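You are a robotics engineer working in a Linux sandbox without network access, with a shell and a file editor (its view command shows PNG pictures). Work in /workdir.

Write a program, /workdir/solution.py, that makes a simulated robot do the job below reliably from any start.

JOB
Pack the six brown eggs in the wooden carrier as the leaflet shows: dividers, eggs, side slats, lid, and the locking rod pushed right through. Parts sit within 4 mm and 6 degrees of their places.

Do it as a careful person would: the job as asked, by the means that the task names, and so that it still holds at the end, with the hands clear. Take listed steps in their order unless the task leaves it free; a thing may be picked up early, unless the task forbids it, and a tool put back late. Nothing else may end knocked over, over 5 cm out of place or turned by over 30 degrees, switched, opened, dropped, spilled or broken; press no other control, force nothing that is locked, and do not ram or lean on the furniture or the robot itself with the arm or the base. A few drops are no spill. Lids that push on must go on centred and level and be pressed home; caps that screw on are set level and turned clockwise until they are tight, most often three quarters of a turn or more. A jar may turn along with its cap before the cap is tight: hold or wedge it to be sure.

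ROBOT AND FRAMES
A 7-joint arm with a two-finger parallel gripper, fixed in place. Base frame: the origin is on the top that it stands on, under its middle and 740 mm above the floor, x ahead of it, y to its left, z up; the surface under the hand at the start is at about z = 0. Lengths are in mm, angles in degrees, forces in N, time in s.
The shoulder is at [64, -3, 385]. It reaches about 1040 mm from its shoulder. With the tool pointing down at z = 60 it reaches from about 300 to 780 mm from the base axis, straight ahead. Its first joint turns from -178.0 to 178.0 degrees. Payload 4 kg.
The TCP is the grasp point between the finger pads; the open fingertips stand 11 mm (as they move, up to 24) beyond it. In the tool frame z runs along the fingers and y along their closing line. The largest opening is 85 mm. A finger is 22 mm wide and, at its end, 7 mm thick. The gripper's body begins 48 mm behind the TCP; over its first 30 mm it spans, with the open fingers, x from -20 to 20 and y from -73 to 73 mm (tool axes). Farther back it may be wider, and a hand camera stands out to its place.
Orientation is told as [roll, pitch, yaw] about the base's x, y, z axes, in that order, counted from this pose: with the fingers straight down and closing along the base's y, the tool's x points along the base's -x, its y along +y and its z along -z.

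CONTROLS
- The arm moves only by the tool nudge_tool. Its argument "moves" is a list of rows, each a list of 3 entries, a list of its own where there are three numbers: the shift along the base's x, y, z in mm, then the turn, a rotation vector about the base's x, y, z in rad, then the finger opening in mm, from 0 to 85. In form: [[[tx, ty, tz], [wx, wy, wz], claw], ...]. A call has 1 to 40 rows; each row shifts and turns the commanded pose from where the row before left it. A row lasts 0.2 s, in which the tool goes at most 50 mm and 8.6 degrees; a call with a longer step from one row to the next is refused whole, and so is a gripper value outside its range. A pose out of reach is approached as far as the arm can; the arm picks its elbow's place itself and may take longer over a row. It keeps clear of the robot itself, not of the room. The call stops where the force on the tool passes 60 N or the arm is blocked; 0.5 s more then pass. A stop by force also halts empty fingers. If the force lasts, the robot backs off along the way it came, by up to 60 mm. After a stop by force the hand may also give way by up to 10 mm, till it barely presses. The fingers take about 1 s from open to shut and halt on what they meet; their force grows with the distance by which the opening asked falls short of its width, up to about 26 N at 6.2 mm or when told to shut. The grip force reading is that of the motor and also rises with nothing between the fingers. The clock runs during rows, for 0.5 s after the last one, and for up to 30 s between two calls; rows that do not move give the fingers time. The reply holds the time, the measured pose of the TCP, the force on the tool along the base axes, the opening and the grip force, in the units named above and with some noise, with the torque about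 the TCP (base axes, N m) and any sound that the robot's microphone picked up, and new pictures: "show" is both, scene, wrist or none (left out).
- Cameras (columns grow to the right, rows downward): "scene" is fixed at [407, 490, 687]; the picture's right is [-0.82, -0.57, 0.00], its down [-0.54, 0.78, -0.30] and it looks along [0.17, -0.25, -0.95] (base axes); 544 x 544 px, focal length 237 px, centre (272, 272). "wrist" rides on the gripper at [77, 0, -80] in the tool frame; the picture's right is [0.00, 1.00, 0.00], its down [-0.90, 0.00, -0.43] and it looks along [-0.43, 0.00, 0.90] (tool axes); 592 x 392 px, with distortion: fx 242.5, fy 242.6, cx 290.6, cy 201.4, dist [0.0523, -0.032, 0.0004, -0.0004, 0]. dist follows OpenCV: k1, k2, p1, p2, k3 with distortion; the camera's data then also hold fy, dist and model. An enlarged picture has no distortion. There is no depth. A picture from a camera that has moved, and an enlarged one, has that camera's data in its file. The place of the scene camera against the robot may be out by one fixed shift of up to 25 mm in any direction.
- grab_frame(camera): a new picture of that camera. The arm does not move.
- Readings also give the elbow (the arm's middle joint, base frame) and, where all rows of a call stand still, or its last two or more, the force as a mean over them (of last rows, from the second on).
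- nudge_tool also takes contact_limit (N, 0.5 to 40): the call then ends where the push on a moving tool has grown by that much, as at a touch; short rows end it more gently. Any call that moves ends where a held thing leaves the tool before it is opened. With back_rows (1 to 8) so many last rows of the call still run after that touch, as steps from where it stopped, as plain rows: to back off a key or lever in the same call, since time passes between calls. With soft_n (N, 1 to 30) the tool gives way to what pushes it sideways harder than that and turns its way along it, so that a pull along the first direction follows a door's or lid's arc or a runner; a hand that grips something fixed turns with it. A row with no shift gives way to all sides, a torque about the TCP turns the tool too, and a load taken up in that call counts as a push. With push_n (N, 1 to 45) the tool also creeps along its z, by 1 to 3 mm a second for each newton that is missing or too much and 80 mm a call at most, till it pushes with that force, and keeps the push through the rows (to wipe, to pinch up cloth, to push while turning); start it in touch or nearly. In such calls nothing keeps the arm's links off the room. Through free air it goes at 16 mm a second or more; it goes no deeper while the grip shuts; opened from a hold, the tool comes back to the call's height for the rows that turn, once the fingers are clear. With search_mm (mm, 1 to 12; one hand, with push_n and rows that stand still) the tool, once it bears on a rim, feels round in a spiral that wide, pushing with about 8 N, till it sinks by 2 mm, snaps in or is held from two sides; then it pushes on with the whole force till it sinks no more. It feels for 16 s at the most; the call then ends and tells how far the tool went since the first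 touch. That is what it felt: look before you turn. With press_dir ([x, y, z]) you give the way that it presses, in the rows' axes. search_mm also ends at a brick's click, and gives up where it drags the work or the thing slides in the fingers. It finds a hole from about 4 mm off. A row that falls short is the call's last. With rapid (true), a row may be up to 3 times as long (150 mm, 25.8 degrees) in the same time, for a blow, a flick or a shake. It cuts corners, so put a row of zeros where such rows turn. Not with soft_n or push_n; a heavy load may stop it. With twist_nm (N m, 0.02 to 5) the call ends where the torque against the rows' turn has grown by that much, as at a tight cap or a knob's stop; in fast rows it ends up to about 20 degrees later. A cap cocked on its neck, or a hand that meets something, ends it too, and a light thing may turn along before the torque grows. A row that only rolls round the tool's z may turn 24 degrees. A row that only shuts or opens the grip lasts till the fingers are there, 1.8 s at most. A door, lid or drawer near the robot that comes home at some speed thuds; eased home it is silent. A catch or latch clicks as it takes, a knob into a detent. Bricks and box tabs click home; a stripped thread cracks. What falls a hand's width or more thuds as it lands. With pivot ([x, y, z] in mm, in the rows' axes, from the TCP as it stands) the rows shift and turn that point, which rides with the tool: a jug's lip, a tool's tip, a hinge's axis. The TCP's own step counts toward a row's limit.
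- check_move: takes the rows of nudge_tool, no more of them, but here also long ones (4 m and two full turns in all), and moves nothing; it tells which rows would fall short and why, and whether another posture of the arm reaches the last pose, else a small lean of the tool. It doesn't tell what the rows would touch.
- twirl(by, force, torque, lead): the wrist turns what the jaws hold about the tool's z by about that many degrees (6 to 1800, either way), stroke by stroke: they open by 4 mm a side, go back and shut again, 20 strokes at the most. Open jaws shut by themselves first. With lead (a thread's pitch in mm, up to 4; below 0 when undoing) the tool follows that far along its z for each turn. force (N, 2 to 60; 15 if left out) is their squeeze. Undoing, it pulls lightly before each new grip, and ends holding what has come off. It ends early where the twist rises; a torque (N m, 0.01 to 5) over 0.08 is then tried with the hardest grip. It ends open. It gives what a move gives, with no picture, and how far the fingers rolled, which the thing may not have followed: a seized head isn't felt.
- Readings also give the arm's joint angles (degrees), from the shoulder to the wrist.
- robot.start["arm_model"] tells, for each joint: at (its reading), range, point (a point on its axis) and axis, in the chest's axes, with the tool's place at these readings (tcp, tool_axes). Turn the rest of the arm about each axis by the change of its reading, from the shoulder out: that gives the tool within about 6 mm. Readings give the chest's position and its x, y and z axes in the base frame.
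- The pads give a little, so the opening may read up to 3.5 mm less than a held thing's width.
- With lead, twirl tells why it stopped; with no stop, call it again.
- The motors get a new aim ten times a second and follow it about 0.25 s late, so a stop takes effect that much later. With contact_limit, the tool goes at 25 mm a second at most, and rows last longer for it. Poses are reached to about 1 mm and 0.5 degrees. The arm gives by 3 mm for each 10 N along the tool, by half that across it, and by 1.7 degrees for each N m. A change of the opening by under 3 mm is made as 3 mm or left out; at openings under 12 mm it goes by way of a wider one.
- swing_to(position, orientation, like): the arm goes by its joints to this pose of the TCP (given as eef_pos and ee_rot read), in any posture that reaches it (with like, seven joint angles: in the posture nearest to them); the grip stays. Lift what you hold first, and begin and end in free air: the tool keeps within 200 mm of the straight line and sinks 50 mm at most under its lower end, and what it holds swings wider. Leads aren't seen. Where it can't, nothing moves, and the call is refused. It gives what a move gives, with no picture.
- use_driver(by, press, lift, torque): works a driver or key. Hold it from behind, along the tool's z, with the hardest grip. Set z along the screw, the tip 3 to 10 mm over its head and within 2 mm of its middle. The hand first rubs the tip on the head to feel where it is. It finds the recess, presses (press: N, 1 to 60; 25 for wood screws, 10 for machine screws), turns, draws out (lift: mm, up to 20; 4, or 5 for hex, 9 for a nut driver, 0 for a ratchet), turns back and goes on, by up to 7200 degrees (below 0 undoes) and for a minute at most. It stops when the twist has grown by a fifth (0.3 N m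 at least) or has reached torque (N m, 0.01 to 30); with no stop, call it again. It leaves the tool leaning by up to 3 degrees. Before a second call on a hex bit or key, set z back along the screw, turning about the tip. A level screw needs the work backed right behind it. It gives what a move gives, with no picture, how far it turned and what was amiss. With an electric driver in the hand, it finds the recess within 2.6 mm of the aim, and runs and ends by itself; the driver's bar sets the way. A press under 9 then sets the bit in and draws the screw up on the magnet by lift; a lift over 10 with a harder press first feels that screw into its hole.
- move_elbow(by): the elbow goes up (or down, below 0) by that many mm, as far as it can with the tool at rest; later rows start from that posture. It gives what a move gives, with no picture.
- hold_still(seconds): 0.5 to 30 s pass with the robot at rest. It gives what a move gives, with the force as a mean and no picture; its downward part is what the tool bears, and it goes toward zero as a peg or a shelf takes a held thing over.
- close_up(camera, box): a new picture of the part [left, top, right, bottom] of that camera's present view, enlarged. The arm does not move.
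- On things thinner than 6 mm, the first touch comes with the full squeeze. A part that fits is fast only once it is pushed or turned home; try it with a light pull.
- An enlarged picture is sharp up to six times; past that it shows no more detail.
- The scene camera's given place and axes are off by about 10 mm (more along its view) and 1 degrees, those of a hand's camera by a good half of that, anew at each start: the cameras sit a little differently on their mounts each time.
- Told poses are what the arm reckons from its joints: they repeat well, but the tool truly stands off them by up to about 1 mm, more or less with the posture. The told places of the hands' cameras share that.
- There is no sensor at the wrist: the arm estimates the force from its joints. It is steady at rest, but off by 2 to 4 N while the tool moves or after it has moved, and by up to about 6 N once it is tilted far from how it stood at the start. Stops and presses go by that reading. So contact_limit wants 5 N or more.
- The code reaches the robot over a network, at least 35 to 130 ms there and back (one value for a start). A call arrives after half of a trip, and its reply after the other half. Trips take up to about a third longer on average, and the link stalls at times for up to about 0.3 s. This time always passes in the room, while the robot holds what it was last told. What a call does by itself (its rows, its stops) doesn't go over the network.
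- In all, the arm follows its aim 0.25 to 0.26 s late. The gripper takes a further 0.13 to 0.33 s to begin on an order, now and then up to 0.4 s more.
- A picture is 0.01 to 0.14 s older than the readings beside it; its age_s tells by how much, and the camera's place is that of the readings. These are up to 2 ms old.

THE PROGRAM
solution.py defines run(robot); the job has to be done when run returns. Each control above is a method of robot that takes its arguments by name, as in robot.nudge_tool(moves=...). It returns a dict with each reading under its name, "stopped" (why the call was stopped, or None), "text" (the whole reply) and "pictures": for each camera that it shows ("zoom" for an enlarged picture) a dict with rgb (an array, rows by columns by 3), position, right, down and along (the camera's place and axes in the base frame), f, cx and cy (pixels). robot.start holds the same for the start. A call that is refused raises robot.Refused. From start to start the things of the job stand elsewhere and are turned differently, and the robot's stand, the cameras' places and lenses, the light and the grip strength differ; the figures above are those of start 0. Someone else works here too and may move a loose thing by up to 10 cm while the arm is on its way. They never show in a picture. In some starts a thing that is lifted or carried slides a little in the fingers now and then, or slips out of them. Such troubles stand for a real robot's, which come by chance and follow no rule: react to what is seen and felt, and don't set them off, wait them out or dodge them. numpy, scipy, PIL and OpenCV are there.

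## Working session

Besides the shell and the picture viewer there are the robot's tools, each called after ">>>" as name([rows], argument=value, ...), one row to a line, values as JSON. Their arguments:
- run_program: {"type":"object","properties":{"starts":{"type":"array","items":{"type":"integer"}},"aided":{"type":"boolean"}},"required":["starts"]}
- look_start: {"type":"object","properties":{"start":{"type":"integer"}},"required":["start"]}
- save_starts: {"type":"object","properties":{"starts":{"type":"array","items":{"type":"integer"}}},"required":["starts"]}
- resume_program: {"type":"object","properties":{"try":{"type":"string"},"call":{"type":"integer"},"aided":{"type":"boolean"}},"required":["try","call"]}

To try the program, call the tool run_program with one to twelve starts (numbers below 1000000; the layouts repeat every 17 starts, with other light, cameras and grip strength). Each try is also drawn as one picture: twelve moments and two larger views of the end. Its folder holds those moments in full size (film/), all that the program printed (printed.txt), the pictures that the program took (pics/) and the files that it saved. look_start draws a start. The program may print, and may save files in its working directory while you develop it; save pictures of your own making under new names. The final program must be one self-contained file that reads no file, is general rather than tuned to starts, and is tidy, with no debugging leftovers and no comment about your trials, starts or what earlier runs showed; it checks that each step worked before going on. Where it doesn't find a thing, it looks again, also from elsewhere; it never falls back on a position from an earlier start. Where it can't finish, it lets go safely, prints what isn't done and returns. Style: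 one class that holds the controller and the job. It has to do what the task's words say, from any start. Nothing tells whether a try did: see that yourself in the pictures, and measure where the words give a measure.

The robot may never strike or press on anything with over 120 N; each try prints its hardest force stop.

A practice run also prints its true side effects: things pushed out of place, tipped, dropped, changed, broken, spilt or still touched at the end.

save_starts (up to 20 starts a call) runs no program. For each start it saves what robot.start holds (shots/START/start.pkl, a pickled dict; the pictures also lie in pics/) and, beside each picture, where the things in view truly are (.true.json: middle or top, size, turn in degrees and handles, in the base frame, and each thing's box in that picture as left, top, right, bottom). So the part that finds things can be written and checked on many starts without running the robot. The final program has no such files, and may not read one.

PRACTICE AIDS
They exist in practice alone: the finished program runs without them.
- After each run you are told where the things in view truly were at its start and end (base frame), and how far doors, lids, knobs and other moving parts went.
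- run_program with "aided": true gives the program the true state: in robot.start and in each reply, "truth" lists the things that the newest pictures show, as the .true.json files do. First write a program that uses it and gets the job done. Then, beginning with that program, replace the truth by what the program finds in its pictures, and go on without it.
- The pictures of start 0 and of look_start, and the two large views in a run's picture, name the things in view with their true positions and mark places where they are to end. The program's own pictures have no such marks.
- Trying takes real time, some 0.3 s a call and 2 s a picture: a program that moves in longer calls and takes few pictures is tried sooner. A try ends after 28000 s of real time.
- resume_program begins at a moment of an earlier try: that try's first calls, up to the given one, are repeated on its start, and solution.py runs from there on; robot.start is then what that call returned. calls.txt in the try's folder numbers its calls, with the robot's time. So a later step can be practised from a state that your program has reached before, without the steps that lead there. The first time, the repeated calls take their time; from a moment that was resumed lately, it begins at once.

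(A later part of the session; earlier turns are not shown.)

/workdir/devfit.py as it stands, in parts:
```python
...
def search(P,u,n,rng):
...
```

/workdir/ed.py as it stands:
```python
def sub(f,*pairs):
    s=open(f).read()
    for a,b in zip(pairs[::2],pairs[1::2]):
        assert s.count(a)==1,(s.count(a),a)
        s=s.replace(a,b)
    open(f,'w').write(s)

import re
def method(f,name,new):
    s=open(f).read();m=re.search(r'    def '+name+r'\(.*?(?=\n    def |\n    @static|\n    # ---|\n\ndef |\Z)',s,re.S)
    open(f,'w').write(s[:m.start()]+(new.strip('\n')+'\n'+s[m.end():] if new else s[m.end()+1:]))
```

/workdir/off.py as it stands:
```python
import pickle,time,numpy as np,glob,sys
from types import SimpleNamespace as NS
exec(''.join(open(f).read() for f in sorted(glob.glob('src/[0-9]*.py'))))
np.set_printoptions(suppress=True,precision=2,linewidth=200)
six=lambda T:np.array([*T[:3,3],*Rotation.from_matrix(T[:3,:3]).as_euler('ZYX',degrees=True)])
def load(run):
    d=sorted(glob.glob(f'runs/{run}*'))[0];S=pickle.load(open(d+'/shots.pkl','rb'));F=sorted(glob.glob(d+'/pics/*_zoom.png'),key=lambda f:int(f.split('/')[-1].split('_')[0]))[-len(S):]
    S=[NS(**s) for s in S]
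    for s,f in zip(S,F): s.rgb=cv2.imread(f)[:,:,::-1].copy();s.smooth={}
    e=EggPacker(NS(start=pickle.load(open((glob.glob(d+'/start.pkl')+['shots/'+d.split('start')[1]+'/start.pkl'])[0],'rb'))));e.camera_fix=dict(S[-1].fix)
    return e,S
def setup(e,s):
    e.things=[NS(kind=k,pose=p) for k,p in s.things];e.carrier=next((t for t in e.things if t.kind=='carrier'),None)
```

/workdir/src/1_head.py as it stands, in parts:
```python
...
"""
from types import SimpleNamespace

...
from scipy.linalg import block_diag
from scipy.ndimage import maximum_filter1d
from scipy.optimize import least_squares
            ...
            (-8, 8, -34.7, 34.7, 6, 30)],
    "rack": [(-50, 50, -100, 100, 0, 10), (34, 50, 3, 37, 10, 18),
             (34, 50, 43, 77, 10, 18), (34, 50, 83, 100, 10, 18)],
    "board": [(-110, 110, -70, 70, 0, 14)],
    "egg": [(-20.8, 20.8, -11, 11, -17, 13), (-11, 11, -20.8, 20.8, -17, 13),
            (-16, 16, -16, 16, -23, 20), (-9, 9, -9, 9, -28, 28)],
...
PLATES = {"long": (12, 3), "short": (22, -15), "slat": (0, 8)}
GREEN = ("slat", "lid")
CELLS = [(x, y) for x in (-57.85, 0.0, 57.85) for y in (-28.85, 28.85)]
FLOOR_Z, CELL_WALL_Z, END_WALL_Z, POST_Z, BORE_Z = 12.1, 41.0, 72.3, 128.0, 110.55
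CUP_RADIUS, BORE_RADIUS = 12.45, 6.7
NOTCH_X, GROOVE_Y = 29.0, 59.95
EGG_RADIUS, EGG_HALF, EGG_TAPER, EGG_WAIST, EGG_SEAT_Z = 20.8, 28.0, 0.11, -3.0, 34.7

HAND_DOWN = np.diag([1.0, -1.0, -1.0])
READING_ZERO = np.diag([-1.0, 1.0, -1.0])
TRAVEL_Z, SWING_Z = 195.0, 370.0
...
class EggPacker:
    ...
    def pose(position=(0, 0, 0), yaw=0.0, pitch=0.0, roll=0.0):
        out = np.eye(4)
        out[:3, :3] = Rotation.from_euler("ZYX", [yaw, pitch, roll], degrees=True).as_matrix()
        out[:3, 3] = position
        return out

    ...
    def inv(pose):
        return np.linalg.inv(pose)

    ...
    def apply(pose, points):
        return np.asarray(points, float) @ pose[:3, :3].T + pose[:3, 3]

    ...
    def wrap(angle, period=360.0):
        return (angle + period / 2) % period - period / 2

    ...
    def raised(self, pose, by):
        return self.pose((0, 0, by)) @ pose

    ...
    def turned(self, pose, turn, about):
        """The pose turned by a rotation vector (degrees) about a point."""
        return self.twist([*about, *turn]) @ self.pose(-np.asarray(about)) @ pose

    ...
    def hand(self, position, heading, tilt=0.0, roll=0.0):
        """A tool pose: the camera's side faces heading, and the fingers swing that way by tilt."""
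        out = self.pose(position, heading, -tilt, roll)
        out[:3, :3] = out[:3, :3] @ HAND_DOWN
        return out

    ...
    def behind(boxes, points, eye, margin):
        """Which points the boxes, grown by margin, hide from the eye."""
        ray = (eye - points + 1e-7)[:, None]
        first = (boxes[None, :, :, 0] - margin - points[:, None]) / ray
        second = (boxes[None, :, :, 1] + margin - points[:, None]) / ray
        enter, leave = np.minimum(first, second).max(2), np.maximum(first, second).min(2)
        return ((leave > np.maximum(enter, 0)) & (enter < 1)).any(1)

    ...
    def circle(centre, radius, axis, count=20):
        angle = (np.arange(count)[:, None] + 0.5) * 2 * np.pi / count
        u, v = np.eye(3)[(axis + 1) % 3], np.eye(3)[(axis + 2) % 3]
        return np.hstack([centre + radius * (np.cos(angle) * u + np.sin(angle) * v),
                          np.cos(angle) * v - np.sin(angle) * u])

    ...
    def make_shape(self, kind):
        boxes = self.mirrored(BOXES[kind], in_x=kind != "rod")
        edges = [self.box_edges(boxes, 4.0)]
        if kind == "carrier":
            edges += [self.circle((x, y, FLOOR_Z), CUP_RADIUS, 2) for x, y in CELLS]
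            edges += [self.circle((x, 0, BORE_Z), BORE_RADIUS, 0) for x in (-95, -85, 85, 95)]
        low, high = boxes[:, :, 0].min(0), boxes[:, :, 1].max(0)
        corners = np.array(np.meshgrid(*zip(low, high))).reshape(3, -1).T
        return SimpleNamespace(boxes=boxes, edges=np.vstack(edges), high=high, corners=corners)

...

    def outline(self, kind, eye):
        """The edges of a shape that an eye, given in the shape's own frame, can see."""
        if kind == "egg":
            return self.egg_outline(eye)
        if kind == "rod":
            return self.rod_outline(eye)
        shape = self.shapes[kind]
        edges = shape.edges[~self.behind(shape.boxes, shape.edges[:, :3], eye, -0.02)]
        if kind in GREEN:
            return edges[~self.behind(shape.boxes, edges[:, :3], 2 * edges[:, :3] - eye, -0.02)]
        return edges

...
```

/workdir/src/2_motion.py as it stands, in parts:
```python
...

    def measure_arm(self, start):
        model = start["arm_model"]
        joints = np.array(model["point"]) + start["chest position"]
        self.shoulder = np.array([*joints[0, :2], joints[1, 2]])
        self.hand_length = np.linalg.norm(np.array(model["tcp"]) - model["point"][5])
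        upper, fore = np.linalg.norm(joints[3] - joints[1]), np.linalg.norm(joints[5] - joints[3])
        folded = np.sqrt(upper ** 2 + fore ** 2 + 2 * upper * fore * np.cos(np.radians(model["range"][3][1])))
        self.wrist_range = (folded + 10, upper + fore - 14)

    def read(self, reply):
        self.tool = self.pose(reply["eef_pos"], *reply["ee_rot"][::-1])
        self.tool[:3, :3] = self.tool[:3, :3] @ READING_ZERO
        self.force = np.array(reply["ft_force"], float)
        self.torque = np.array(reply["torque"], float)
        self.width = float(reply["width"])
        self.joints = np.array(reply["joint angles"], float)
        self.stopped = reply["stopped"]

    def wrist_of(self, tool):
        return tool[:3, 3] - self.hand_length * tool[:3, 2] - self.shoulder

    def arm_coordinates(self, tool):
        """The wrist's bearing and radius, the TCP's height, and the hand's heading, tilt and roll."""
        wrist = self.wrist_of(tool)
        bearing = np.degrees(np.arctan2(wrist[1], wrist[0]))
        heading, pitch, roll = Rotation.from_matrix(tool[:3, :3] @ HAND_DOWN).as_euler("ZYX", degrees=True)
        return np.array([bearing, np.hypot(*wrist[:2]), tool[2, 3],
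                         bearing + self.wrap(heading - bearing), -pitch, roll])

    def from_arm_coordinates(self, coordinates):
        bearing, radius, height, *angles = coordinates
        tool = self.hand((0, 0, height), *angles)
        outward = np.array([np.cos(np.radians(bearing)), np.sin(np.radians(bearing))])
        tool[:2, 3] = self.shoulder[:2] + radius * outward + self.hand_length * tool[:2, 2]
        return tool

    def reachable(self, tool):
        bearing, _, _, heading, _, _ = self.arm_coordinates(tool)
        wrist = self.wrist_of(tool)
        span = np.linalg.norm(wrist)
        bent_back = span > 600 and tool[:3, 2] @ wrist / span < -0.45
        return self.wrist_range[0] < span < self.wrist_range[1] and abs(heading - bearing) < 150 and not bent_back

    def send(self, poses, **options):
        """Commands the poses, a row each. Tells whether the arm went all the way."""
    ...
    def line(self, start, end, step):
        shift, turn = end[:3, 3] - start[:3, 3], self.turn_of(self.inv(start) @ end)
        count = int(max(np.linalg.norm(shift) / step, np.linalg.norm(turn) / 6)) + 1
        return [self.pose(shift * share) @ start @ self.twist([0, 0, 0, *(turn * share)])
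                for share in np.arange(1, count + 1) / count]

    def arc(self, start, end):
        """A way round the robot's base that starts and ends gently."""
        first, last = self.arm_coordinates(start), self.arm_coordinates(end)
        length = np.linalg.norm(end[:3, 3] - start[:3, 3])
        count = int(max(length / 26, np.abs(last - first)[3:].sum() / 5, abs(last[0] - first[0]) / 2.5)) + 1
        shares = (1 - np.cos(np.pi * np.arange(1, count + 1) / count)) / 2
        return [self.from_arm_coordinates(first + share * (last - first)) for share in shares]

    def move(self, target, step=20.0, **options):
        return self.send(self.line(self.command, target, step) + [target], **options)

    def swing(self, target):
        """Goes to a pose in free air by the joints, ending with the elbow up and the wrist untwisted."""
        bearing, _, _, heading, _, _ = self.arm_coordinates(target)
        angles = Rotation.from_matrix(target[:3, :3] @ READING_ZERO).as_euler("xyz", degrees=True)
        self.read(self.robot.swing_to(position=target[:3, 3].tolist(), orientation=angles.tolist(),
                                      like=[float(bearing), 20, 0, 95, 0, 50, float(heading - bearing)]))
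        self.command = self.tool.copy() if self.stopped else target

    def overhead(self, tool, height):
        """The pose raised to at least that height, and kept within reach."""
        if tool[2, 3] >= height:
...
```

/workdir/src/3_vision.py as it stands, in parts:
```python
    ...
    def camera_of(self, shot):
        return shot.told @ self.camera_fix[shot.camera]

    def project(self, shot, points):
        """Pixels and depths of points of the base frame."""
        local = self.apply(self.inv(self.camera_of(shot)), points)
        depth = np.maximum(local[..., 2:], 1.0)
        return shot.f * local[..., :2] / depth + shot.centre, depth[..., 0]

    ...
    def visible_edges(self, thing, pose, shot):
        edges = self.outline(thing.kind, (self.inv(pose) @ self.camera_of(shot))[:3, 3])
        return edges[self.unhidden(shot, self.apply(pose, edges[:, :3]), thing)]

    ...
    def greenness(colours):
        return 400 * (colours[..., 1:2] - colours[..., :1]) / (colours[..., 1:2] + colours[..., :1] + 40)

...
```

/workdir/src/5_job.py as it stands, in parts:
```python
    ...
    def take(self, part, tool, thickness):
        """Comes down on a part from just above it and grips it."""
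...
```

```bash
cd /workdir
cat > qh.py <<'E'
import sys,re,glob
for d in sorted(glob.glob(f'runs/{sys.argv[1]}*')):
    print('==',d);last=None;n=0
    for l in open(d+'/printed.txt'):
        m=re.search(r'#(\d+) (\w+).* p(\[.*?\]) r(\[.*?\]).* q(\[.*?\])(.*)',l)
        if not m: continue
        q=eval(m[5])
        if last is None or abs(q[2]-last[2])>float(sys.argv[2]) or (m[2]!='nudge' and n<int(sys.argv[3])):
            n+=m[2]!='nudge'
            print(m[1],m[2],[int(a) for a in eval(m[3])],[int(a) for a in eval(m[4])],q,m[6].strip()[:20]);last=q
E
python3 qh.py 012_start12 10 8; python3 -c "
import pickle;s=pickle.load(open('shots/0/start.pkl','rb'));print(s['arm_model'])"
```

```text
== runs/012_start12
1 nudge [312, 457, 370] [0, 0, 0] [59, 30, -2, 71, 1, 77, 118] 
2 swing [480, 50, 379] [0, 15, 180] [3, 7, -5, 105, 3, 51, -10] 
7 nudge [328, -384, 391] [0, 10, 124] [-40, 15, 19, 92, -6, 63, 6] 
11 nudge [327, 23, 390] [0, 10, -175] [-8, -11, -10, 120, -3, 61, 4] 
22 nudge [468, 89, 225] [0, -4, 92] [11, 27, 4, 108, -9, 44, -88] 
28 nudge [467, 137, 227] [0, 0, -88] [-10, 36, -44, 103, 31, 52, 44] 
31 move_ [467, 137, 227] [0, 0, -88] [4, 30, -19, 104, 13, 47, 60] {'out of reach, appr
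49 nudge [466, 117, 194] [0, 12, -133] [5, 27, -6, 118, -9, 24, 43] 
64 nudge [335, -181, 173] [0, 12, -121] [-57, 29, -17, 124, -7, 29, 107] 
72 nudge [466, 118, 194] [0, 12, -133] [5, 27, -6, 118, -9, 24, 43] 
97 nudge [432, 81, 210] [0, 24, -133] [-31, 26, -37, 133, -14, 7, 60] 
103 move_ [431, 80, 209] [0, 24, -133] [-25, 24, -29, 133, -41, 9, 87] {'out of reach, appr
104 nudge [355, -226, 171] [0, 21, -121] [-66, 36, -17, 113, -16, 40, 123] 
112 nudge [431, 115, 195] [0, 21, 136] [78, 43, 67, 125, -41, 30, -30] 
118 move_ [431, 115, 194] [0, 21, 136] [55, 29, 29, 124, 16, 24, -88] {'out of reach, appr
124 move_ [429, 117, 195] [0, 25, 136] [57, 30, 26, 125, 29, 24, -104] {'out of reach, appr
130 move_ [427, 118, 195] [0, 26, 136] [51, 29, 17, 125, 41, 27, -117] {'out of reach, appr
132 nudge [428, 118, 84] [0, 26, 136] [60, 50, 30, 127, 46, 4, -129] 
148 nudge [415, 130, 195] [0, 24, 136] [49, 28, 12, 124, 40, 30, -117] 
149 move_ [415, 130, 195] [0, 24, 136] [49, 28, 12, 124, 40, 30, -117] {'out of reach, appr
154 nudge [390, -246, 182] [0, 22, -120] [-91, 62, -72, 105, 44, 56, 65] 
159 nudge [392, -244, 63] [0, 22, -120] [-87, 72, -60, 106, 56, 44, 62] 
164 nudge [395, -237, 195] [0, 22, -120] [-91, 61, -73, 105, 43, 57, 64] 
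165 move_ [395, -237, 195] [0, 22, -120] [-60, 36, -14, 106, -17, 46, 121] 
166 nudge [469, 159, 195] [0, 22, 136] [77, 47, 64, 114, -36, 36, -40] 
171 move_ [469, 159, 194] [0, 22, 136] [44, 32, 11, 113, 28, 33, -102] {'out of reach, appr
177 nudge [466, 161, 79] [0, 28, 136] [58, 52, 24, 116, 37, 16, -123] 
209 nudge [458, 170, 82] [0, 42, 136] [76, 61, 35, 115, 34, 19, -132] 
232 move_ [455, 173, 194] [0, 44, 136] [61, 40, 11, 115, 57, 45, -145] {'out of reach, appr
233 nudge [508, -224, 195] [0, 54, -130] [-78, 60, -38, 93, 153, -49, -57] 
234 nudge [384, -255, 67] [0, 55, -120] [-79, 72, -19, 87, 153, -62, -32] 
239 nudge [384, -254, 170] [0, 21, -119] [-57, 38, -6, 105, 158, -46, -51] 
251 nudge [496, 139, 194] [0, 20, 142] [70, 98, 122, 114, 93, -102, -175] {'out of reach, appr
{'at': [54.13, 27.48, -6.92, 86.72, 3.5, 65.91, 118.34], 'range': [[-175.0, 175.0], [-126.0, 126.0], [-175.0, 175.0], [2.0, 145.0], [-175.0, 175.0], [-117.0, 117.0], [-175.0, 175.0]], 'point': [[60.0, 0.0, -128.3], [64.4, -3.1, 0.0], [126.4, 71.8, 186.7], [177.8, 153.6, 373.7], [262.5, 324.4, 289.3], [308.3, 409.7, 246.2], [308.3, 410.0, 78.7]], 'axis': [[0.0, 0.0, 1.0], [-0.8103, 0.586, 0.0], [-0.2704, -0.3739, -0.8872], [-0.867, 0.4951, 0.0556], [-0.4332, -0.8043, 0.4066], [-0.8805, 0.4741, -0.0002], [-0.0009, -0.0013, 1.0]], 'slides': [False, False, False, False, False, False, False], 'tcp': [308.4, 410.2, -63.3], 'tool_axes': [[-1.0, -0.0006, -0.0009], [-0.0007, 1.0, 0.0013], [0.0009, 0.0013, -1.0]]}
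```

```bash
cd /workdir && cp -r src tmp/src_012 && cat > tmp/e1.py <<'E'
from ed import *
M='src/2_motion.py'
method(M,'measure_arm','''
    def measure_arm(self, start):
        model = start["arm_model"]
        joints = np.array(model["point"]) + start["chest position"]
        self.shoulder = np.array([*joints[0, :2], joints[1, 2]])
        self.hand_length = np.linalg.norm(np.array(model["tcp"]) - model["point"][5])
        self.joint_limits = np.array(model["range"])[:, 1]
        self.links = upper, fore = np.linalg.norm(joints[[3, 5]] - joints[[1, 3]], axis=1)
        folded = np.sqrt(upper ** 2 + fore ** 2 + 2 * upper * fore * np.cos(np.radians(self.joint_limits[3])))
        self.wrist_range = (folded + 10, upper + fore - 14)
''')
method(M,'reachable','''
    def posture(self, tool):
        """The joint angles that give this pose with the elbow up and the wrist least twisted."""
        wrist, (upper, fore) = self.wrist_of(tool), self.links
        span, bearing = np.linalg.norm(wrist), np.arctan2(wrist[1], wrist[0])
        elbow = np.arccos(np.clip((span ** 2 - upper ** 2 - fore ** 2) / (2 * upper * fore), -1, 1))
        shoulder = np.arccos(wrist[2] / span) - np.arctan2(fore * np.sin(elbow), upper + fore * np.cos(elbow))
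        forearm = Rotation.from_euler("ZY", [bearing, shoulder + elbow])
        first, bend, last = (forearm.inv() * Rotation.from_matrix(tool[:3, :3])).as_euler("ZYZ", degrees=True)
        wrists = self.wrap(np.array([(-first, bend, 180 - last), (180 - first, -bend, -last)]))
        strain = np.abs(wrists[:, 0] - self.joints[4] / 3) + 1000 * (np.abs(wrists[:, ::2]).max(1) > 150)
        return np.array([*np.degrees([bearing, shoulder, 0, elbow]), *wrists[strain.argmin()]])

    def reachable(self, tool):
        within_limits = np.abs(self.posture(tool)) < self.joint_limits - (25, 10, 0, 0, 25, 5, 25)
        return within_limits.all() and self.wrist_range[0] < np.linalg.norm(self.wrist_of(tool)) < self.wrist_range[1]
''')
method(M,'arc','''
    def arc(self, start, end):
        """A few poses on a way round the robot's base."""
        first, last = self.arm_coordinates(start), self.arm_coordinates(end)
        count = int(np.abs((last - first) / (45, 160, 200, 50, 25, 25)).max()) + 1
        return [self.from_arm_coordinates(first + k / count * (last - first)) for k in range(1, count)] + [end]
''')
method(M,'swing','''
    def swing(self, target):
        """Goes to a pose in free air by the joints, which keeps the elbow up and clear of the room."""
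        position = target[:3, 3].round(1)
        angles = Rotation.from_matrix(target[:3, :3] @ READING_ZERO).as_euler("xyz", degrees=True).round(1)
        self.read(self.robot.swing_to(position=position.tolist(), orientation=angles.tolist(),
                                      like=self.posture(target).tolist()))
        self.command = self.tool.copy() if self.stopped else self.told_pose(position, angles)
        return not self.stopped
''')
method(M,'travel','''
    def travel(self, target, height=TRAVEL_Z):
        """Goes up to at least that height, across, and down to the target."""
        start, end = self.overhead(self.command, height), self.overhead(target, height)
        if not ((start is self.command or self.move(start)) and all(map(self.swing, self.arc(start, end)))):
            raise RuntimeError(f"the arm was stopped on its way ({self.stopped})")
        self.reach(target)
''')
sub(M,'''    def swing(self''','''    def reach(self, target, step=20.0, **options):
        if not self.send(self.line(self.command, target, step) + [target] * 2, **options):
            raise RuntimeError(f"the arm did not get to {target[:3, 3].round()} ({self.stopped})")

    def swing(self''','''    def read(self, reply):
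        self.tool = self.pose(reply["eef_pos"], *reply["ee_rot"][::-1])
        self.tool[:3, :3] = self.tool[:3, :3] @ READING_ZERO
        self.force = np.array(reply["ft_force"], float)
        self.torque = np.array(reply["torque"], float)
''','''    def told_pose(self, position, angles):
        tool = self.pose(position, *angles[::-1])
        tool[:3, :3] = tool[:3, :3] @ READING_ZERO
        return tool

    def read(self, reply):
        self.tool = self.told_pose(reply["eef_pos"], reply["ee_rot"])
''')
E
PYTHONPATH=. python3 tmp/e1.py; grep -n 'self.force\|self.torque' src/*.py; cat > tmp/t1.py <<'E'
from off import *
e,S=load('012_start9')
print(e.posture(e.tool), e.joints)
for p,r,q in (([480,50,379],[0,15,180],[3,7,-5,105,3,51,-10]),([468,89,225],[0,-4,92],[11,27,4,108,-9,44,-88]),([469,159,194],[0,22,136],[44,32,11,113,28,33,-102])):
    print(e.posture(e.told_pose(p,np.array(r))),q)
m=e.robot.start['arm_model'];ch=np.array(e.robot.start['chest position'])
def fk(q):
    T=e.tool
    for p,a,c in reversed(list(zip(m['point'],m['axis'],q-np.array(m['at'])))): T=e.turned(T,np.array(a)*c,np.array(p)+ch)
    return T
for a,b in ((e.hand((345,-270,195),44,22),e.hand((490,70,195),-43,22)),(e.hand((843,158,195),12,16),e.hand((500,90,195),47,16)),(e.hand((660,158,195),12,0),e.hand((400,20,195),47,0)),(e.hand((660,340,195),-40,0),e.hand((480,40,195),-43,0))):
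    a=e.overhead(e.raised(a,-1),195);W=[a]+e.arc(a,b);z=[]
    for u,v in zip(W,W[1:]):
        qu=e.posture(u);e.joints=qu;qv=e.posture(v);z+=[fk(qu+t*(qv-qu))[2,3] for t in (0,.25,.5,.75,1)]
    print(len(W)-1,np.round(z))
E
PYTHONPATH=. python3 tmp/t1.py
```

```text
Traceback (most recent call last):
  File "/workdir/tmp/t1.py", line 1, in <module>
    from off import *
  File "/workdir/off.py", line 3, in <module>
    exec(''.join(open(f).read() for f in sorted(glob.glob('src/[0-9]*.py'))))
    ~~~~^^^^^^^^^^^^^^^^^^^^^^^^^^^^^^^^^^^^^^^^^^^^^^^^^^^^^^^^^^^^^^^^^^^^^
  File "<string>", line 8, in <module>
ModuleNotFoundError: No module named 'cv2'
```

```bash
cd /workdir && echo $PYTHONPATH; printf '#!/bin/bash\nPYTHONPATH=$PYTHONPATH:/workdir exec python3 "$@"\n' > py; chmod +x py; ./py tmp/t1.py; nproc
```

```text
[ 50.04  28.92   0.    87.71   0.    63.36 129.96] [ 45.1  29.3  -7.3  87.5   4.   63.5 126.7]
[  8.37   7.48   0.   105.75   2.74  51.95  -9.77] [3, 7, -5, 105, 3, 51, -10]
[  9.36  27.47   0.   108.06  -5.71  44.1  -93.28] [11, 27, 4, 108, -9, 44, -88]
[  36.33   32.46    0.    112.96   37.89   36.96 -111.47] [44, 32, 11, 113, 28, 33, -102]
2 [195. 188. 185. 188. 195. 195. 184. 178. 181. 195.]
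3 [195. 196. 196. 196. 195. 195. 195. 195. 195. 195. 195. 195. 195. 195. 195.]
2 [195. 196. 196. 196. 195. 195. 196. 196. 196. 195.]
2 [195. 196. 196. 196. 195. 195. 196. 196. 196. 195.]
2
```

```bash
cd /workdir && cat > tmp/e2.py <<'E'
from ed import *
method('src/2_motion.py','arc','''
    def arc(self, start, end):
        """Stations on a way round the robot's base, so close that the tool hardly sags between them."""
        first, last = self.arm_coordinates(start), self.arm_coordinates(end)
        poses = [self.from_arm_coordinates(first + share * (last - first)) for share in np.linspace(0, 1, 25)]
        swept = np.abs(np.diff([self.posture(pose)[:6] for pose in poses], axis=0)).max(1).cumsum()
        stations = np.searchsorted(swept, np.linspace(0, swept[-1], int(swept[-1] / 25) + 2)[1:-1])
        return [poses[k + 1] for k in np.unique(stations)] + [end]
''')
sub('src/1_head.py','''    def outline(self, kind, eye):''','''    def outline(self, kind, eye, most=2000):''',
'''        edges = shape.edges[~self.behind(shape.boxes, shape.edges[:, :3], eye, -0.02)]
''','''        edges = shape.edges[:most]
        edges = edges[~self.behind(shape.boxes, edges[:, :3], eye, -0.02)]
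''','''        return SimpleNamespace(boxes=boxes, edges=np.vstack(edges), high=high, corners=corners)''',
'''        edges = np.random.default_rng(0).permutation(np.vstack(edges))
        return SimpleNamespace(boxes=boxes, edges=edges, high=high, corners=corners, middle=(low + high) / 2)''',
'''    "rack": [(-50, 50, -100, 100, 0, 10), (34, 50, 3, 37, 10, 18),
             (34, 50, 43, 77, 10, 18), (34, 50, 83, 100, 10, 18)],
    "board": [(-110, 110, -70, 70, 0, 14)],
''','','''GREEN = ("slat", "lid")
''','''GREEN = ("slat", "lid")
COUNTS = {"carrier": 1, "long": 1, "short": 2, "egg": 6, "slat": 2, "lid": 1, "rod": 1}
# How a thing may lie: the height of its middle, its pitch and roll. The first is how it is laid out.
FALLEN_PLATE = [(height, 0, roll) for height in (6, 22, 46) for roll in (-90, 90)] + [(22, 0, 45), (22, 0, -45), (55, 0, 0)]
RESTS = {"carrier": [(64, 0, 0)], "long": [(24, 0, 0)] + FALLEN_PLATE, "short": [(24, 0, 0)] + FALLEN_PLATE,
         "slat": [(25.5, 0, 0)] + FALLEN_PLATE, "egg": [(37, 0, 0), (28, 90, 0), (58, 90, 0)],
         "lid": [(15, 0, 0), (50, 0, 0), (87, 0, 0), (130, 0, 0)], "rod": [(28, 0, 0), (9, 2, 0), (88, 0, 0)]}
''')
E
python3 tmp/e2.py; cat > src/4_find.py <<'E'
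    # ----------------------------------------------------------------- finding

    def edge_maps(self, kind, shot, reach):
        """For twelve directions, how clear an edge lies within reach of each pixel. Those of known things are left out."""
        smooth = cv2.GaussianBlur(shot.rgb.astype(np.float32), (0, 0), 0.9)
        tones = self.greenness(smooth) if kind in GREEN else 160 * np.log(smooth + 40)
        down, right = np.gradient(tones, axis=(0, 1))
        steep = np.sqrt((down ** 2 + right ** 2).sum(2)) + 1e-6
        worth = steep / (steep + 8)
        green = cv2.dilate(np.clip(self.greenness(smooth) / 15, 0, 1), np.ones((5, 5)))
        worth *= green if kind in GREEN else 1 - 0.7 * green
        for thing in self.things:
            edges = self.visible_edges(thing, thing.pose, shot)
            for pixel, depth in zip(*self.project(shot, self.apply(thing.pose, edges[:, :3]))):
                cv2.circle(worth, np.rint(pixel).astype(int), int(2.5 * shot.f / depth + 1), 0, -1)
        maps = []
        for angle in np.arange(12) * np.pi / 12:
            facing = np.linalg.norm(np.cos(angle) * down - np.sin(angle) * right, axis=2) / steep
            maps.append(cv2.dilate((worth * facing ** 24).astype(np.float32), np.ones((2 * reach + 1,) * 2)))
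        maps = np.array([cv2.blur(each, (3, 3)) for each in maps])
        return np.pad(maps - 0.5 * maps.mean(0), ((0, 0), (1, 1), (1, 1)), constant_values=0.15)

    def match(self, kind, shot, maps, pose, shifts):
        """How well the outline lies on edges when the pose is moved by each of the shifts."""
        camera = self.camera_of(shot)
        edges = self.outline(kind, (self.inv(pose) @ camera)[:3, 3], 240)
        edges = edges[np.linspace(0, len(edges) - 1, 90).astype(int)]
        points = self.apply(pose, edges[:, :3])
        along = self.project(shot, points + edges[:, 3:] @ pose[:3, :3].T)[0] - self.project(shot, points)[0]
        layer = np.rint(np.arctan2(along[:, 1], along[:, 0]) * 12 / np.pi).astype(int) % 12
        x, y, z = (self.apply(self.inv(camera), points).T[:, None].astype(np.float32)
                   + (shifts @ camera[:3, :3]).T[:, :, None].astype(np.float32))
        zoom = float(shot.f) / np.maximum(z, 1)
        columns = np.clip(x * zoom + float(shot.centre[0] + 1.5), 0, maps.shape[2] - 1).astype(np.int32)
        rows = np.clip(y * zoom + float(shot.centre[1] + 1.5), 0, maps.shape[1] - 1).astype(np.int32)
        # Edges of a rare direction, such as a plate's ends, count for more.
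        weight = np.bincount(layer)[layer] ** -0.3
        return maps.take((layer * maps.shape[1] + rows) * maps.shape[2] + columns) @ weight / weight.sum()

    def search(self, kind, shot, rests, around, radius, yaws=None):
        """The likeliest poses of a kind within radius of a point, as (score, pose), the best first."""
        maps = self.edge_maps(kind, shot, int(2.5 * shot.f / self.project(shot, around)[1] + 0.8))
        middle, size = self.shapes[kind].middle, np.array(shot.rgb.shape[1::-1])
        shifts = np.mgrid[-48:50:4, -48:50:4, 0:1].reshape(3, -1).T
        steps = np.arange(50 - radius, radius, 100)
        if yaws is None:
            yaws = np.arange(0, 360 if kind == "rod" else 180, 20 if kind == "egg" else 3)
        found = []
        for (height, pitch, roll), x, y in product(rests, around[0] + steps, around[1] + steps):
            if (np.abs(self.project(shot, (x, y, height))[0] - size / 2) > size / 2 + 20).any():
                continue
            best = []
            for yaw in yaws[:1] if kind == "egg" and not pitch else yaws:
                pose = self.pose((x, y, height), yaw, pitch, roll) @ self.pose(-middle)
                scores = self.match(kind, shot, maps, pose, shifts)
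                for _ in range(4 if kind == "egg" else 2):
                    peak = shifts[scores.argmax()]
                    best.append((scores.max(), self.pose(peak) @ pose))
                    scores[np.abs(shifts - peak).max(1) < 25] = 0
            found += self.distinct(kind, best, 4)
        return self.distinct(kind, found, 12)

    def distinct(self, kind, found, count):
        """The best of these (score, pose), leaving out those that lie as a better one does."""
        kept = []
        for score, pose in sorted(found, key=lambda each: -each[0]):
            middle = (*self.shapes[kind].middle, 1)
            if all(np.linalg.norm((pose - other) @ middle) > 25 or pose[:3, 2] @ other[:3, 2] < 0.8 for _, other in kept):
                kept.append((score, pose))
                if len(kept) == count:
                    break
        return kept

E
sed -i 's/^from types import SimpleNamespace/from itertools import product\nfrom types import SimpleNamespace/' src/1_head.py
cat > tmp/t2.py <<'E'
from off import *
N={"carrier": "egg carrier", "long": "long divider", "short": "short divider", "slat": "side slat", "egg": "brown egg", "lid": "carrier lid", "rod": "locking rod"}
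for run in sys.argv[1:]:
    e,S=load(run);print(run)
    for kind in N:
        t0=time.time();found=[]
        for s in S[:8]:
            cam=e.camera_of(s);ray=cam[:3,:3]@np.array([*((np.array([296,196])-s.centre)/s.f),1]);p=cam[:3,3]+ray*(20-cam[2,3])/ray[2]
            found+=e.search(kind,s,RESTS[kind][:1],p,300)
        T=np.array([t['centre'] for t in e.robot.start['truth'] if t['name']==N[kind]])
        out=[]
        for sc,P in e.distinct(kind,found,COUNTS[kind]+3):
            d=np.linalg.norm(T-e.apply(P,e.shapes[kind].middle),axis=1).min();out.append(f'{sc:.2f}/{d:.0f}')
        print('  ',kind,f'{time.time()-t0:.0f}s',*out)
E
export OMP_NUM_THREADS=1 OPENBLAS_NUM_THREADS=1; (python3 tmp/t2.py 012_start0 012_start10 > tmp/o1 2>&1 & python3 tmp/t2.py 012_start12 012_start14 > tmp/o2 2>&1; wait); cat tmp/o1 tmp/o2
```

```text
012_start0
   carrier 17s 0.56/0 0.37/248 0.35/43 0.34/35
   long 14s 0.57/2 0.57/189 0.56/175 0.56/539
   short 13s 0.64/256 0.63/440 0.63/261 0.62/131 0.62/234
   slat 12s 0.61/3 0.60/3 0.50/567 0.48/26 0.46/28
   egg 1s 0.67/2 0.64/1 0.60/3 0.59/2 0.58/1 0.52/2 0.44/439 0.39/399 0.39/392
   lid 14s 0.60/3 0.31/68 0.31/27 0.25/192
   rod 29s 0.54/249 0.53/3 0.47/286 0.46/218
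012_start10
   carrier 18s 0.57/1 0.32/41 0.32/46 0.31/320
   long 16s 0.59/480 0.59/759 0.58/595 0.56/270
   short 14s 0.62/792 0.61/49 0.60/763 0.60/774 0.60/264
   slat 12s 0.61/1 0.59/1 0.43/37 0.41/34 0.40/668
   egg 1s 0.63/2 0.62/2 0.59/1 0.56/3 0.55/2 0.54/1 0.41/478 0.39/289 0.37/260
   lid 15s 0.63/1 0.30/34 0.29/90 0.29/30
   rod 31s 0.55/1 0.47/240 0.47/290 0.46/309
012_start12
   carrier 17s 0.52/3 0.37/41 0.32/40 0.32/178
   long 14s 0.58/306 0.53/1 0.52/313 0.51/339
   short 13s 0.61/402 0.61/621 0.58/346 0.57/414 0.56/23
   slat 12s 0.58/5 0.58/2 0.44/48 0.41/26 0.41/53
   egg 1s 0.63/0 0.61/3 0.58/2 0.56/3 0.55/2 0.50/6 0.40/438 0.40/219 0.40/239
   lid 14s 0.61/2 0.29/43 0.27/37 0.26/90
   rod 30s 0.58/2 0.57/284 0.50/48 0.49/267
012_start14
   carrier 17s 0.60/1 0.34/38 0.33/39 0.32/54
   long 16s 0.62/1 0.59/640 0.58/607 0.56/363
   short 14s 0.70/547 0.65/486 0.64/383 0.63/389 0.63/351
   slat 13s 0.62/2 0.62/2 0.46/605 0.46/42 0.45/577
   egg 1s 0.62/4 0.59/1 0.57/3 0.55/3 0.52/1 0.48/2 0.41/508 0.40/136 0.40/532
   lid 15s 0.63/1 0.28/90 0.28/147 0.27/72
   rod 31s 0.55/359 0.52/1 0.50/268 0.48/344
```

```bash
cd /workdir && cat > tmp/t3.py <<'E'
from off import *
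rows=[]
for run,ids in (('012_start0',(0,2)),('012_start10',(0,2)),('012_start14',(0,2)),('010_start7',(0,3)),('010_start5',(0,2))):
    e,S=load(run);r=[]
    for i in ids:
        c=cv2.GaussianBlur(S[i].rgb.astype(np.float32),(0,0),.9)
        w=(c[...,1]-c[...,2])/(c[...,1]+c[...,2]+40)
        r+=[S[i].rgb[:,:,::-1],cv2.applyColorMap(np.clip(w*255/0.5,0,255).astype(np.uint8),cv2.COLORMAP_JET)]
    rows.append(np.hstack(r))
cv2.imwrite('tmp/m.jpg',cv2.resize(np.vstack(rows),None,fx=.55,fy=.55,interpolation=cv2.INTER_AREA))
E
python3 tmp/t3.py
```

```text
(no output)
```

View /workdir/tmp/m.jpg

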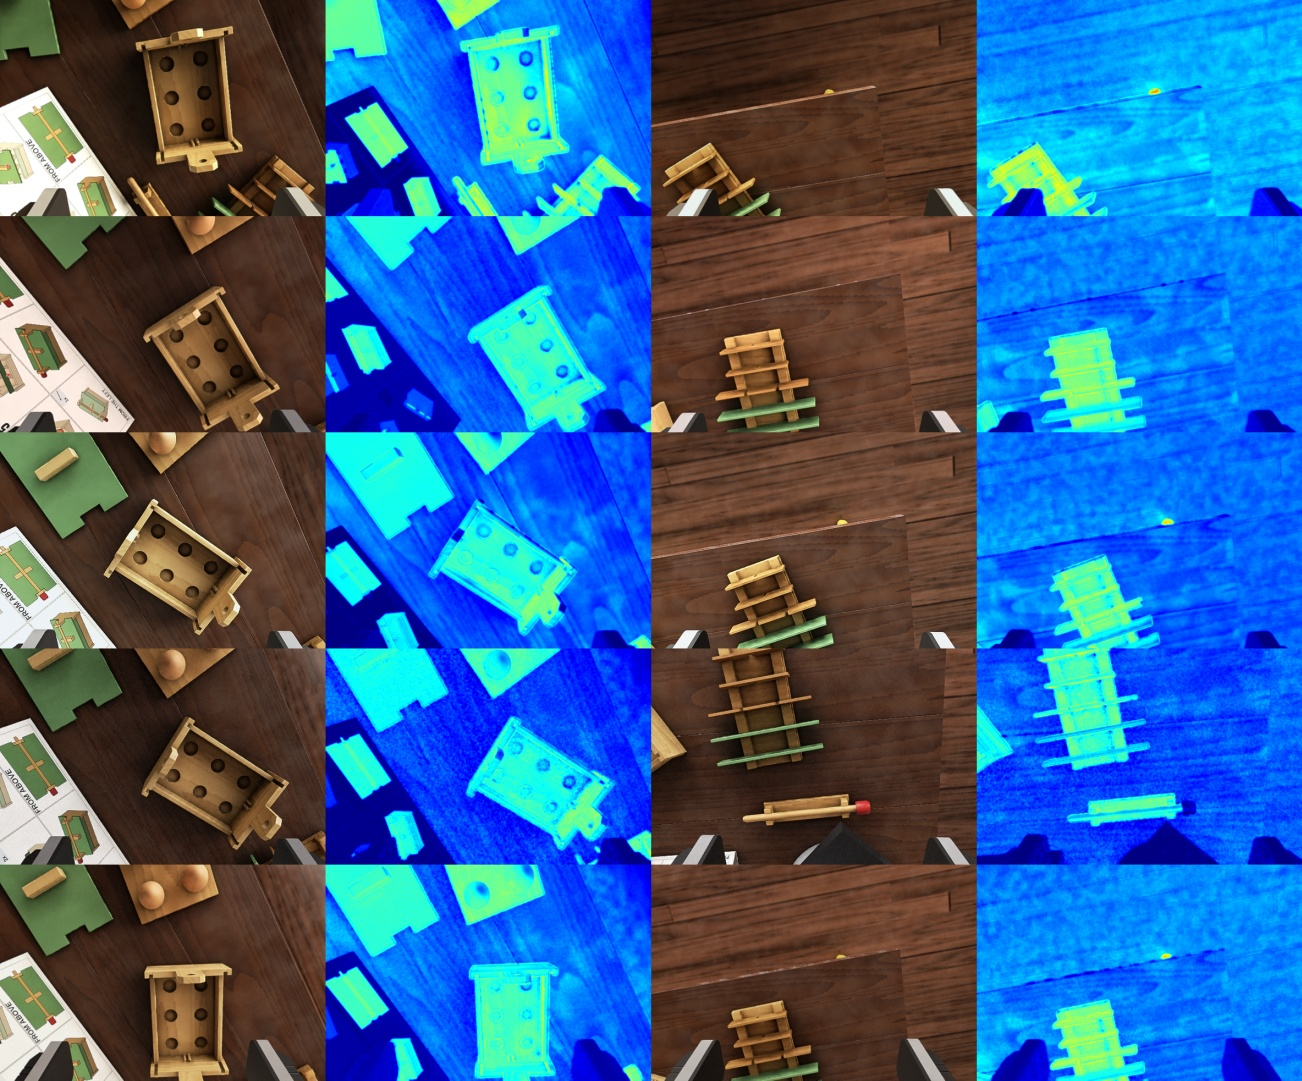

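```bash
cd /workdir
cat > tmp/e3.py <<'E'
from ed import *
sub('src/1_head.py','''    "egg": [(-20.8''','''    "rack": [(-50, 50, -100, 100, 0, 10), (34, 50, 3, 37, 10, 18),
             (34, 50, 43, 77, 10, 18), (34, 50, 83, 100, 10, 18)],
    "egg": [(-20.8''','''COUNTS = {"carrier": 1, ''','''COUNTS = {"carrier": 1, "rack": 1, ''','''RESTS = {"carrier": [(64, 0, 0)], ''','''RESTS = {"carrier": [(64, 0, 0)], "rack": [(9, 0, 0)],
         ''')
F='src/4_find.py'
method(F,'edge_maps','''
    def colour_map(self, kind, colours):
        """How well each pixel has the colour of that kind: green, or yellower than the table."""
        green = np.clip(self.greenness(colours)[..., 0] / 15, 0, 1)
        if kind in GREEN:
            return green
        yellow = (colours[..., 1] - colours[..., 2]) / (colours[..., 1] + colours[..., 2] + 40)
        return (1 - green) * np.clip((yellow - np.clip(np.percentile(yellow, 40), 0.07, 0.13)) / 0.05 - 0.4, 0, 1)

    def edge_maps(self, kind, shot, reach):
        """For each of twelve directions, how clear an edge of no known thing lies near each pixel; then, what is red."""
        colours = cv2.GaussianBlur(shot.rgb.astype(np.float32), (0, 0), 0.9)
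        down, right = np.gradient(self.greenness(colours) if kind in GREEN else 160 * np.log(colours + 40), axis=(0, 1))
        steep = np.sqrt((down ** 2 + right ** 2).sum(2)) + 1e-6
        worth = steep / (steep + 8) * (0.3 + 0.7 * maximum_filter(self.colour_map(kind, colours), 5))
        for thing in self.things:
            edges = self.visible_edges(thing, thing.pose, shot)
            for pixel, depth in zip(*self.project(shot, self.apply(thing.pose, edges[:, :3]))):
                cv2.circle(worth, np.rint(pixel).astype(int), int(2 * shot.f / depth + 1), 0, -1)
        facing = [np.linalg.norm(np.cos(angle) * down - np.sin(angle) * right, axis=2) / steep
                  for angle in np.arange(12) * np.pi / 12]
        maps = np.array([cv2.blur(maximum_filter(worth * each ** 24, 2 * reach + 1), (3, 3)) for each in facing])
        red = np.clip(-self.greenness(colours)[..., 0] / 50 - 2.2, 0, 1)
        maps = np.array([*(maps - 0.5 * maps.mean(0)), red], np.float32)
        return np.pad(maps, ((0, 0), (1, 1), (1, 1)), constant_values=0.15)
''')
sub(F,'''        x, y, z = (self''','''        if kind == "rod":
            points[::6], layer[::6] = self.apply(pose, np.linspace((-111, 0, 0), (-95, 0, 0), 15)), 12
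        x, y, z = (self''','''            if (np.abs(self.project(shot, (x, y, height))[0] - size / 2) > size / 2 + 20).any():
                continue
''','''            columns, rows = np.clip(self.project(shot, shifts + (x, y, height))[0] + 1, 0, size + 1).astype(int).T
            if maps[:, rows, columns].max() < 0.35:
                continue
''')
sub('src/1_head.py','import maximum_filter1d','import maximum_filter, maximum_filter1d')
E
python3 tmp/e3.py; sed -i 's/"carrier": "egg carrier", /"carrier": "egg carrier", "rack": "long divider", /; s/d=np.linalg.norm(T-e.apply(P,e.shapes\[kind\].middle),axis=1)/d=np.linalg.norm((T-e.apply(P,e.shapes[kind].middle))[:,:2],axis=1)/' tmp/t2.py
export OMP_NUM_THREADS=1 OPENBLAS_NUM_THREADS=1; (python3 tmp/t2.py 012_start0 012_start10 010_start5 > tmp/o1 2>&1 & python3 tmp/t2.py 012_start12 012_start14 010_start7 > tmp/o2 2>&1; wait); cat tmp/o1 tmp/o2
```

```text
012_start0
   carrier 17s 0.56/0 0.36/248 0.34/35 0.31/43
   rack 15s 0.54/2 0.41/41 0.40/42 0.38/262
   long 13s 0.57/2 0.56/37 0.55/539 0.54/83
   short 12s 0.67/89 0.63/440 0.63/261 0.60/82 0.60/3
   slat 4s 0.61/2 0.60/2 0.50/567 0.48/26 0.46/28
   egg 2s 0.67/2 0.64/1 0.60/3 0.60/2 0.58/1 0.52/2 0.44/439 0.39/392 0.38/477
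   lid 6s 0.60/3 0.31/68 0.31/27 0.27/610
   rod 27s 0.55/3 0.47/249 0.40/290 0.38/32
012_start10
   carrier 15s 0.57/1 0.32/41 0.30/42 0.28/40
   rack 13s 0.43/1 0.40/292 0.39/267 0.38/276
   long 11s 0.58/595 0.57/41 0.56/79 0.56/270
   short 10s 0.61/81 0.61/49 0.61/122 0.60/115 0.60/264
   slat 4s 0.61/0 0.59/0 0.43/37 0.41/34 0.40/668
   egg 1s 0.63/2 0.62/2 0.59/1 0.57/3 0.55/2 0.54/1 0.41/478 0.39/289 0.37/260
   lid 5s 0.63/1 0.31/34 0.30/30 0.30/90
   rod 20s 0.58/0 0.40/227 0.39/294 0.37/26
010_start5
   carrier 13s 0.54/2 0.29/40 0.29/315 0.29/35
   rack 12s 0.49/4 0.42/293 0.41/37 0.39/273
   long 10s 0.61/314 0.60/38 0.56/1 0.54/328
   short 9s 0.65/333 0.65/121 0.64/81 0.63/320 0.62/493
   slat 4s 0.61/3 0.58/1 0.46/28 0.44/554 0.42/40
   egg 1s 0.61/1 0.61/0 0.60/1 0.52/1 0.52/1 0.52/2 0.40/278 0.37/179 0.37/494
   lid 4s 0.64/2 0.30/30 0.28/596 0.27/66
   rod 21s 0.58/0 0.40/285 0.40/269 0.38/126
012_start12
   carrier 16s 0.50/3 0.32/41 0.31/339 0.30/178
   rack 14s 0.55/3 0.40/309 0.39/40 0.36/40
   long 12s 0.58/43 0.58/83 0.56/308 0.53/1
   short 11s 0.62/87 0.61/402 0.59/621 0.59/122 0.59/351
   slat 5s 0.58/5 0.58/2 0.44/48 0.41/26 0.41/536
   egg 2s 0.63/0 0.61/3 0.58/2 0.56/2 0.55/2 0.50/6 0.40/219 0.40/438 0.40/446
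   lid 6s 0.61/2 0.29/43 0.28/627 0.27/37
   rod 26s 0.59/4 0.43/284 0.41/135 0.41/242
012_start14
   carrier 14s 0.57/4 0.31/285 0.31/41 0.30/42
   rack 14s 0.53/1 0.46/39 0.37/340 0.37/42
   long 11s 0.63/83 0.62/1 0.59/39 0.58/635
   short 10s 0.69/547 0.65/486 0.65/124 0.65/383 0.64/118
   slat 4s 0.62/2 0.62/2 0.47/605 0.47/39 0.45/577
   egg 1s 0.62/4 0.59/1 0.57/3 0.56/3 0.52/1 0.48/2 0.42/516 0.41/527 0.41/508
   lid 4s 0.63/1 0.29/90 0.28/147 0.27/64
   rod 20s 0.56/1 0.42/359 0.41/268 0.38/343
010_start7
   carrier 13s 0.54/3 0.36/42 0.35/40 0.32/53
   rack 12s 0.45/279 0.44/4 0.42/250 0.36/36
   long 11s 0.61/275 0.58/82 0.58/41 0.56/10
   short 9s 0.65/121 0.64/81 0.64/126 0.62/320 0.62/425
   slat 4s 0.61/3 0.60/1 0.46/26 0.44/51 0.43/51
   egg 1s 0.62/2 0.62/2 0.58/2 0.57/1 0.55/2 0.50/1 0.38/124 0.38/457 0.37/476
   lid 4s 0.60/3 0.29/43 0.29/33 0.28/38
   rod 21s 0.56/3 0.41/412 0.40/316 0.39/391
```

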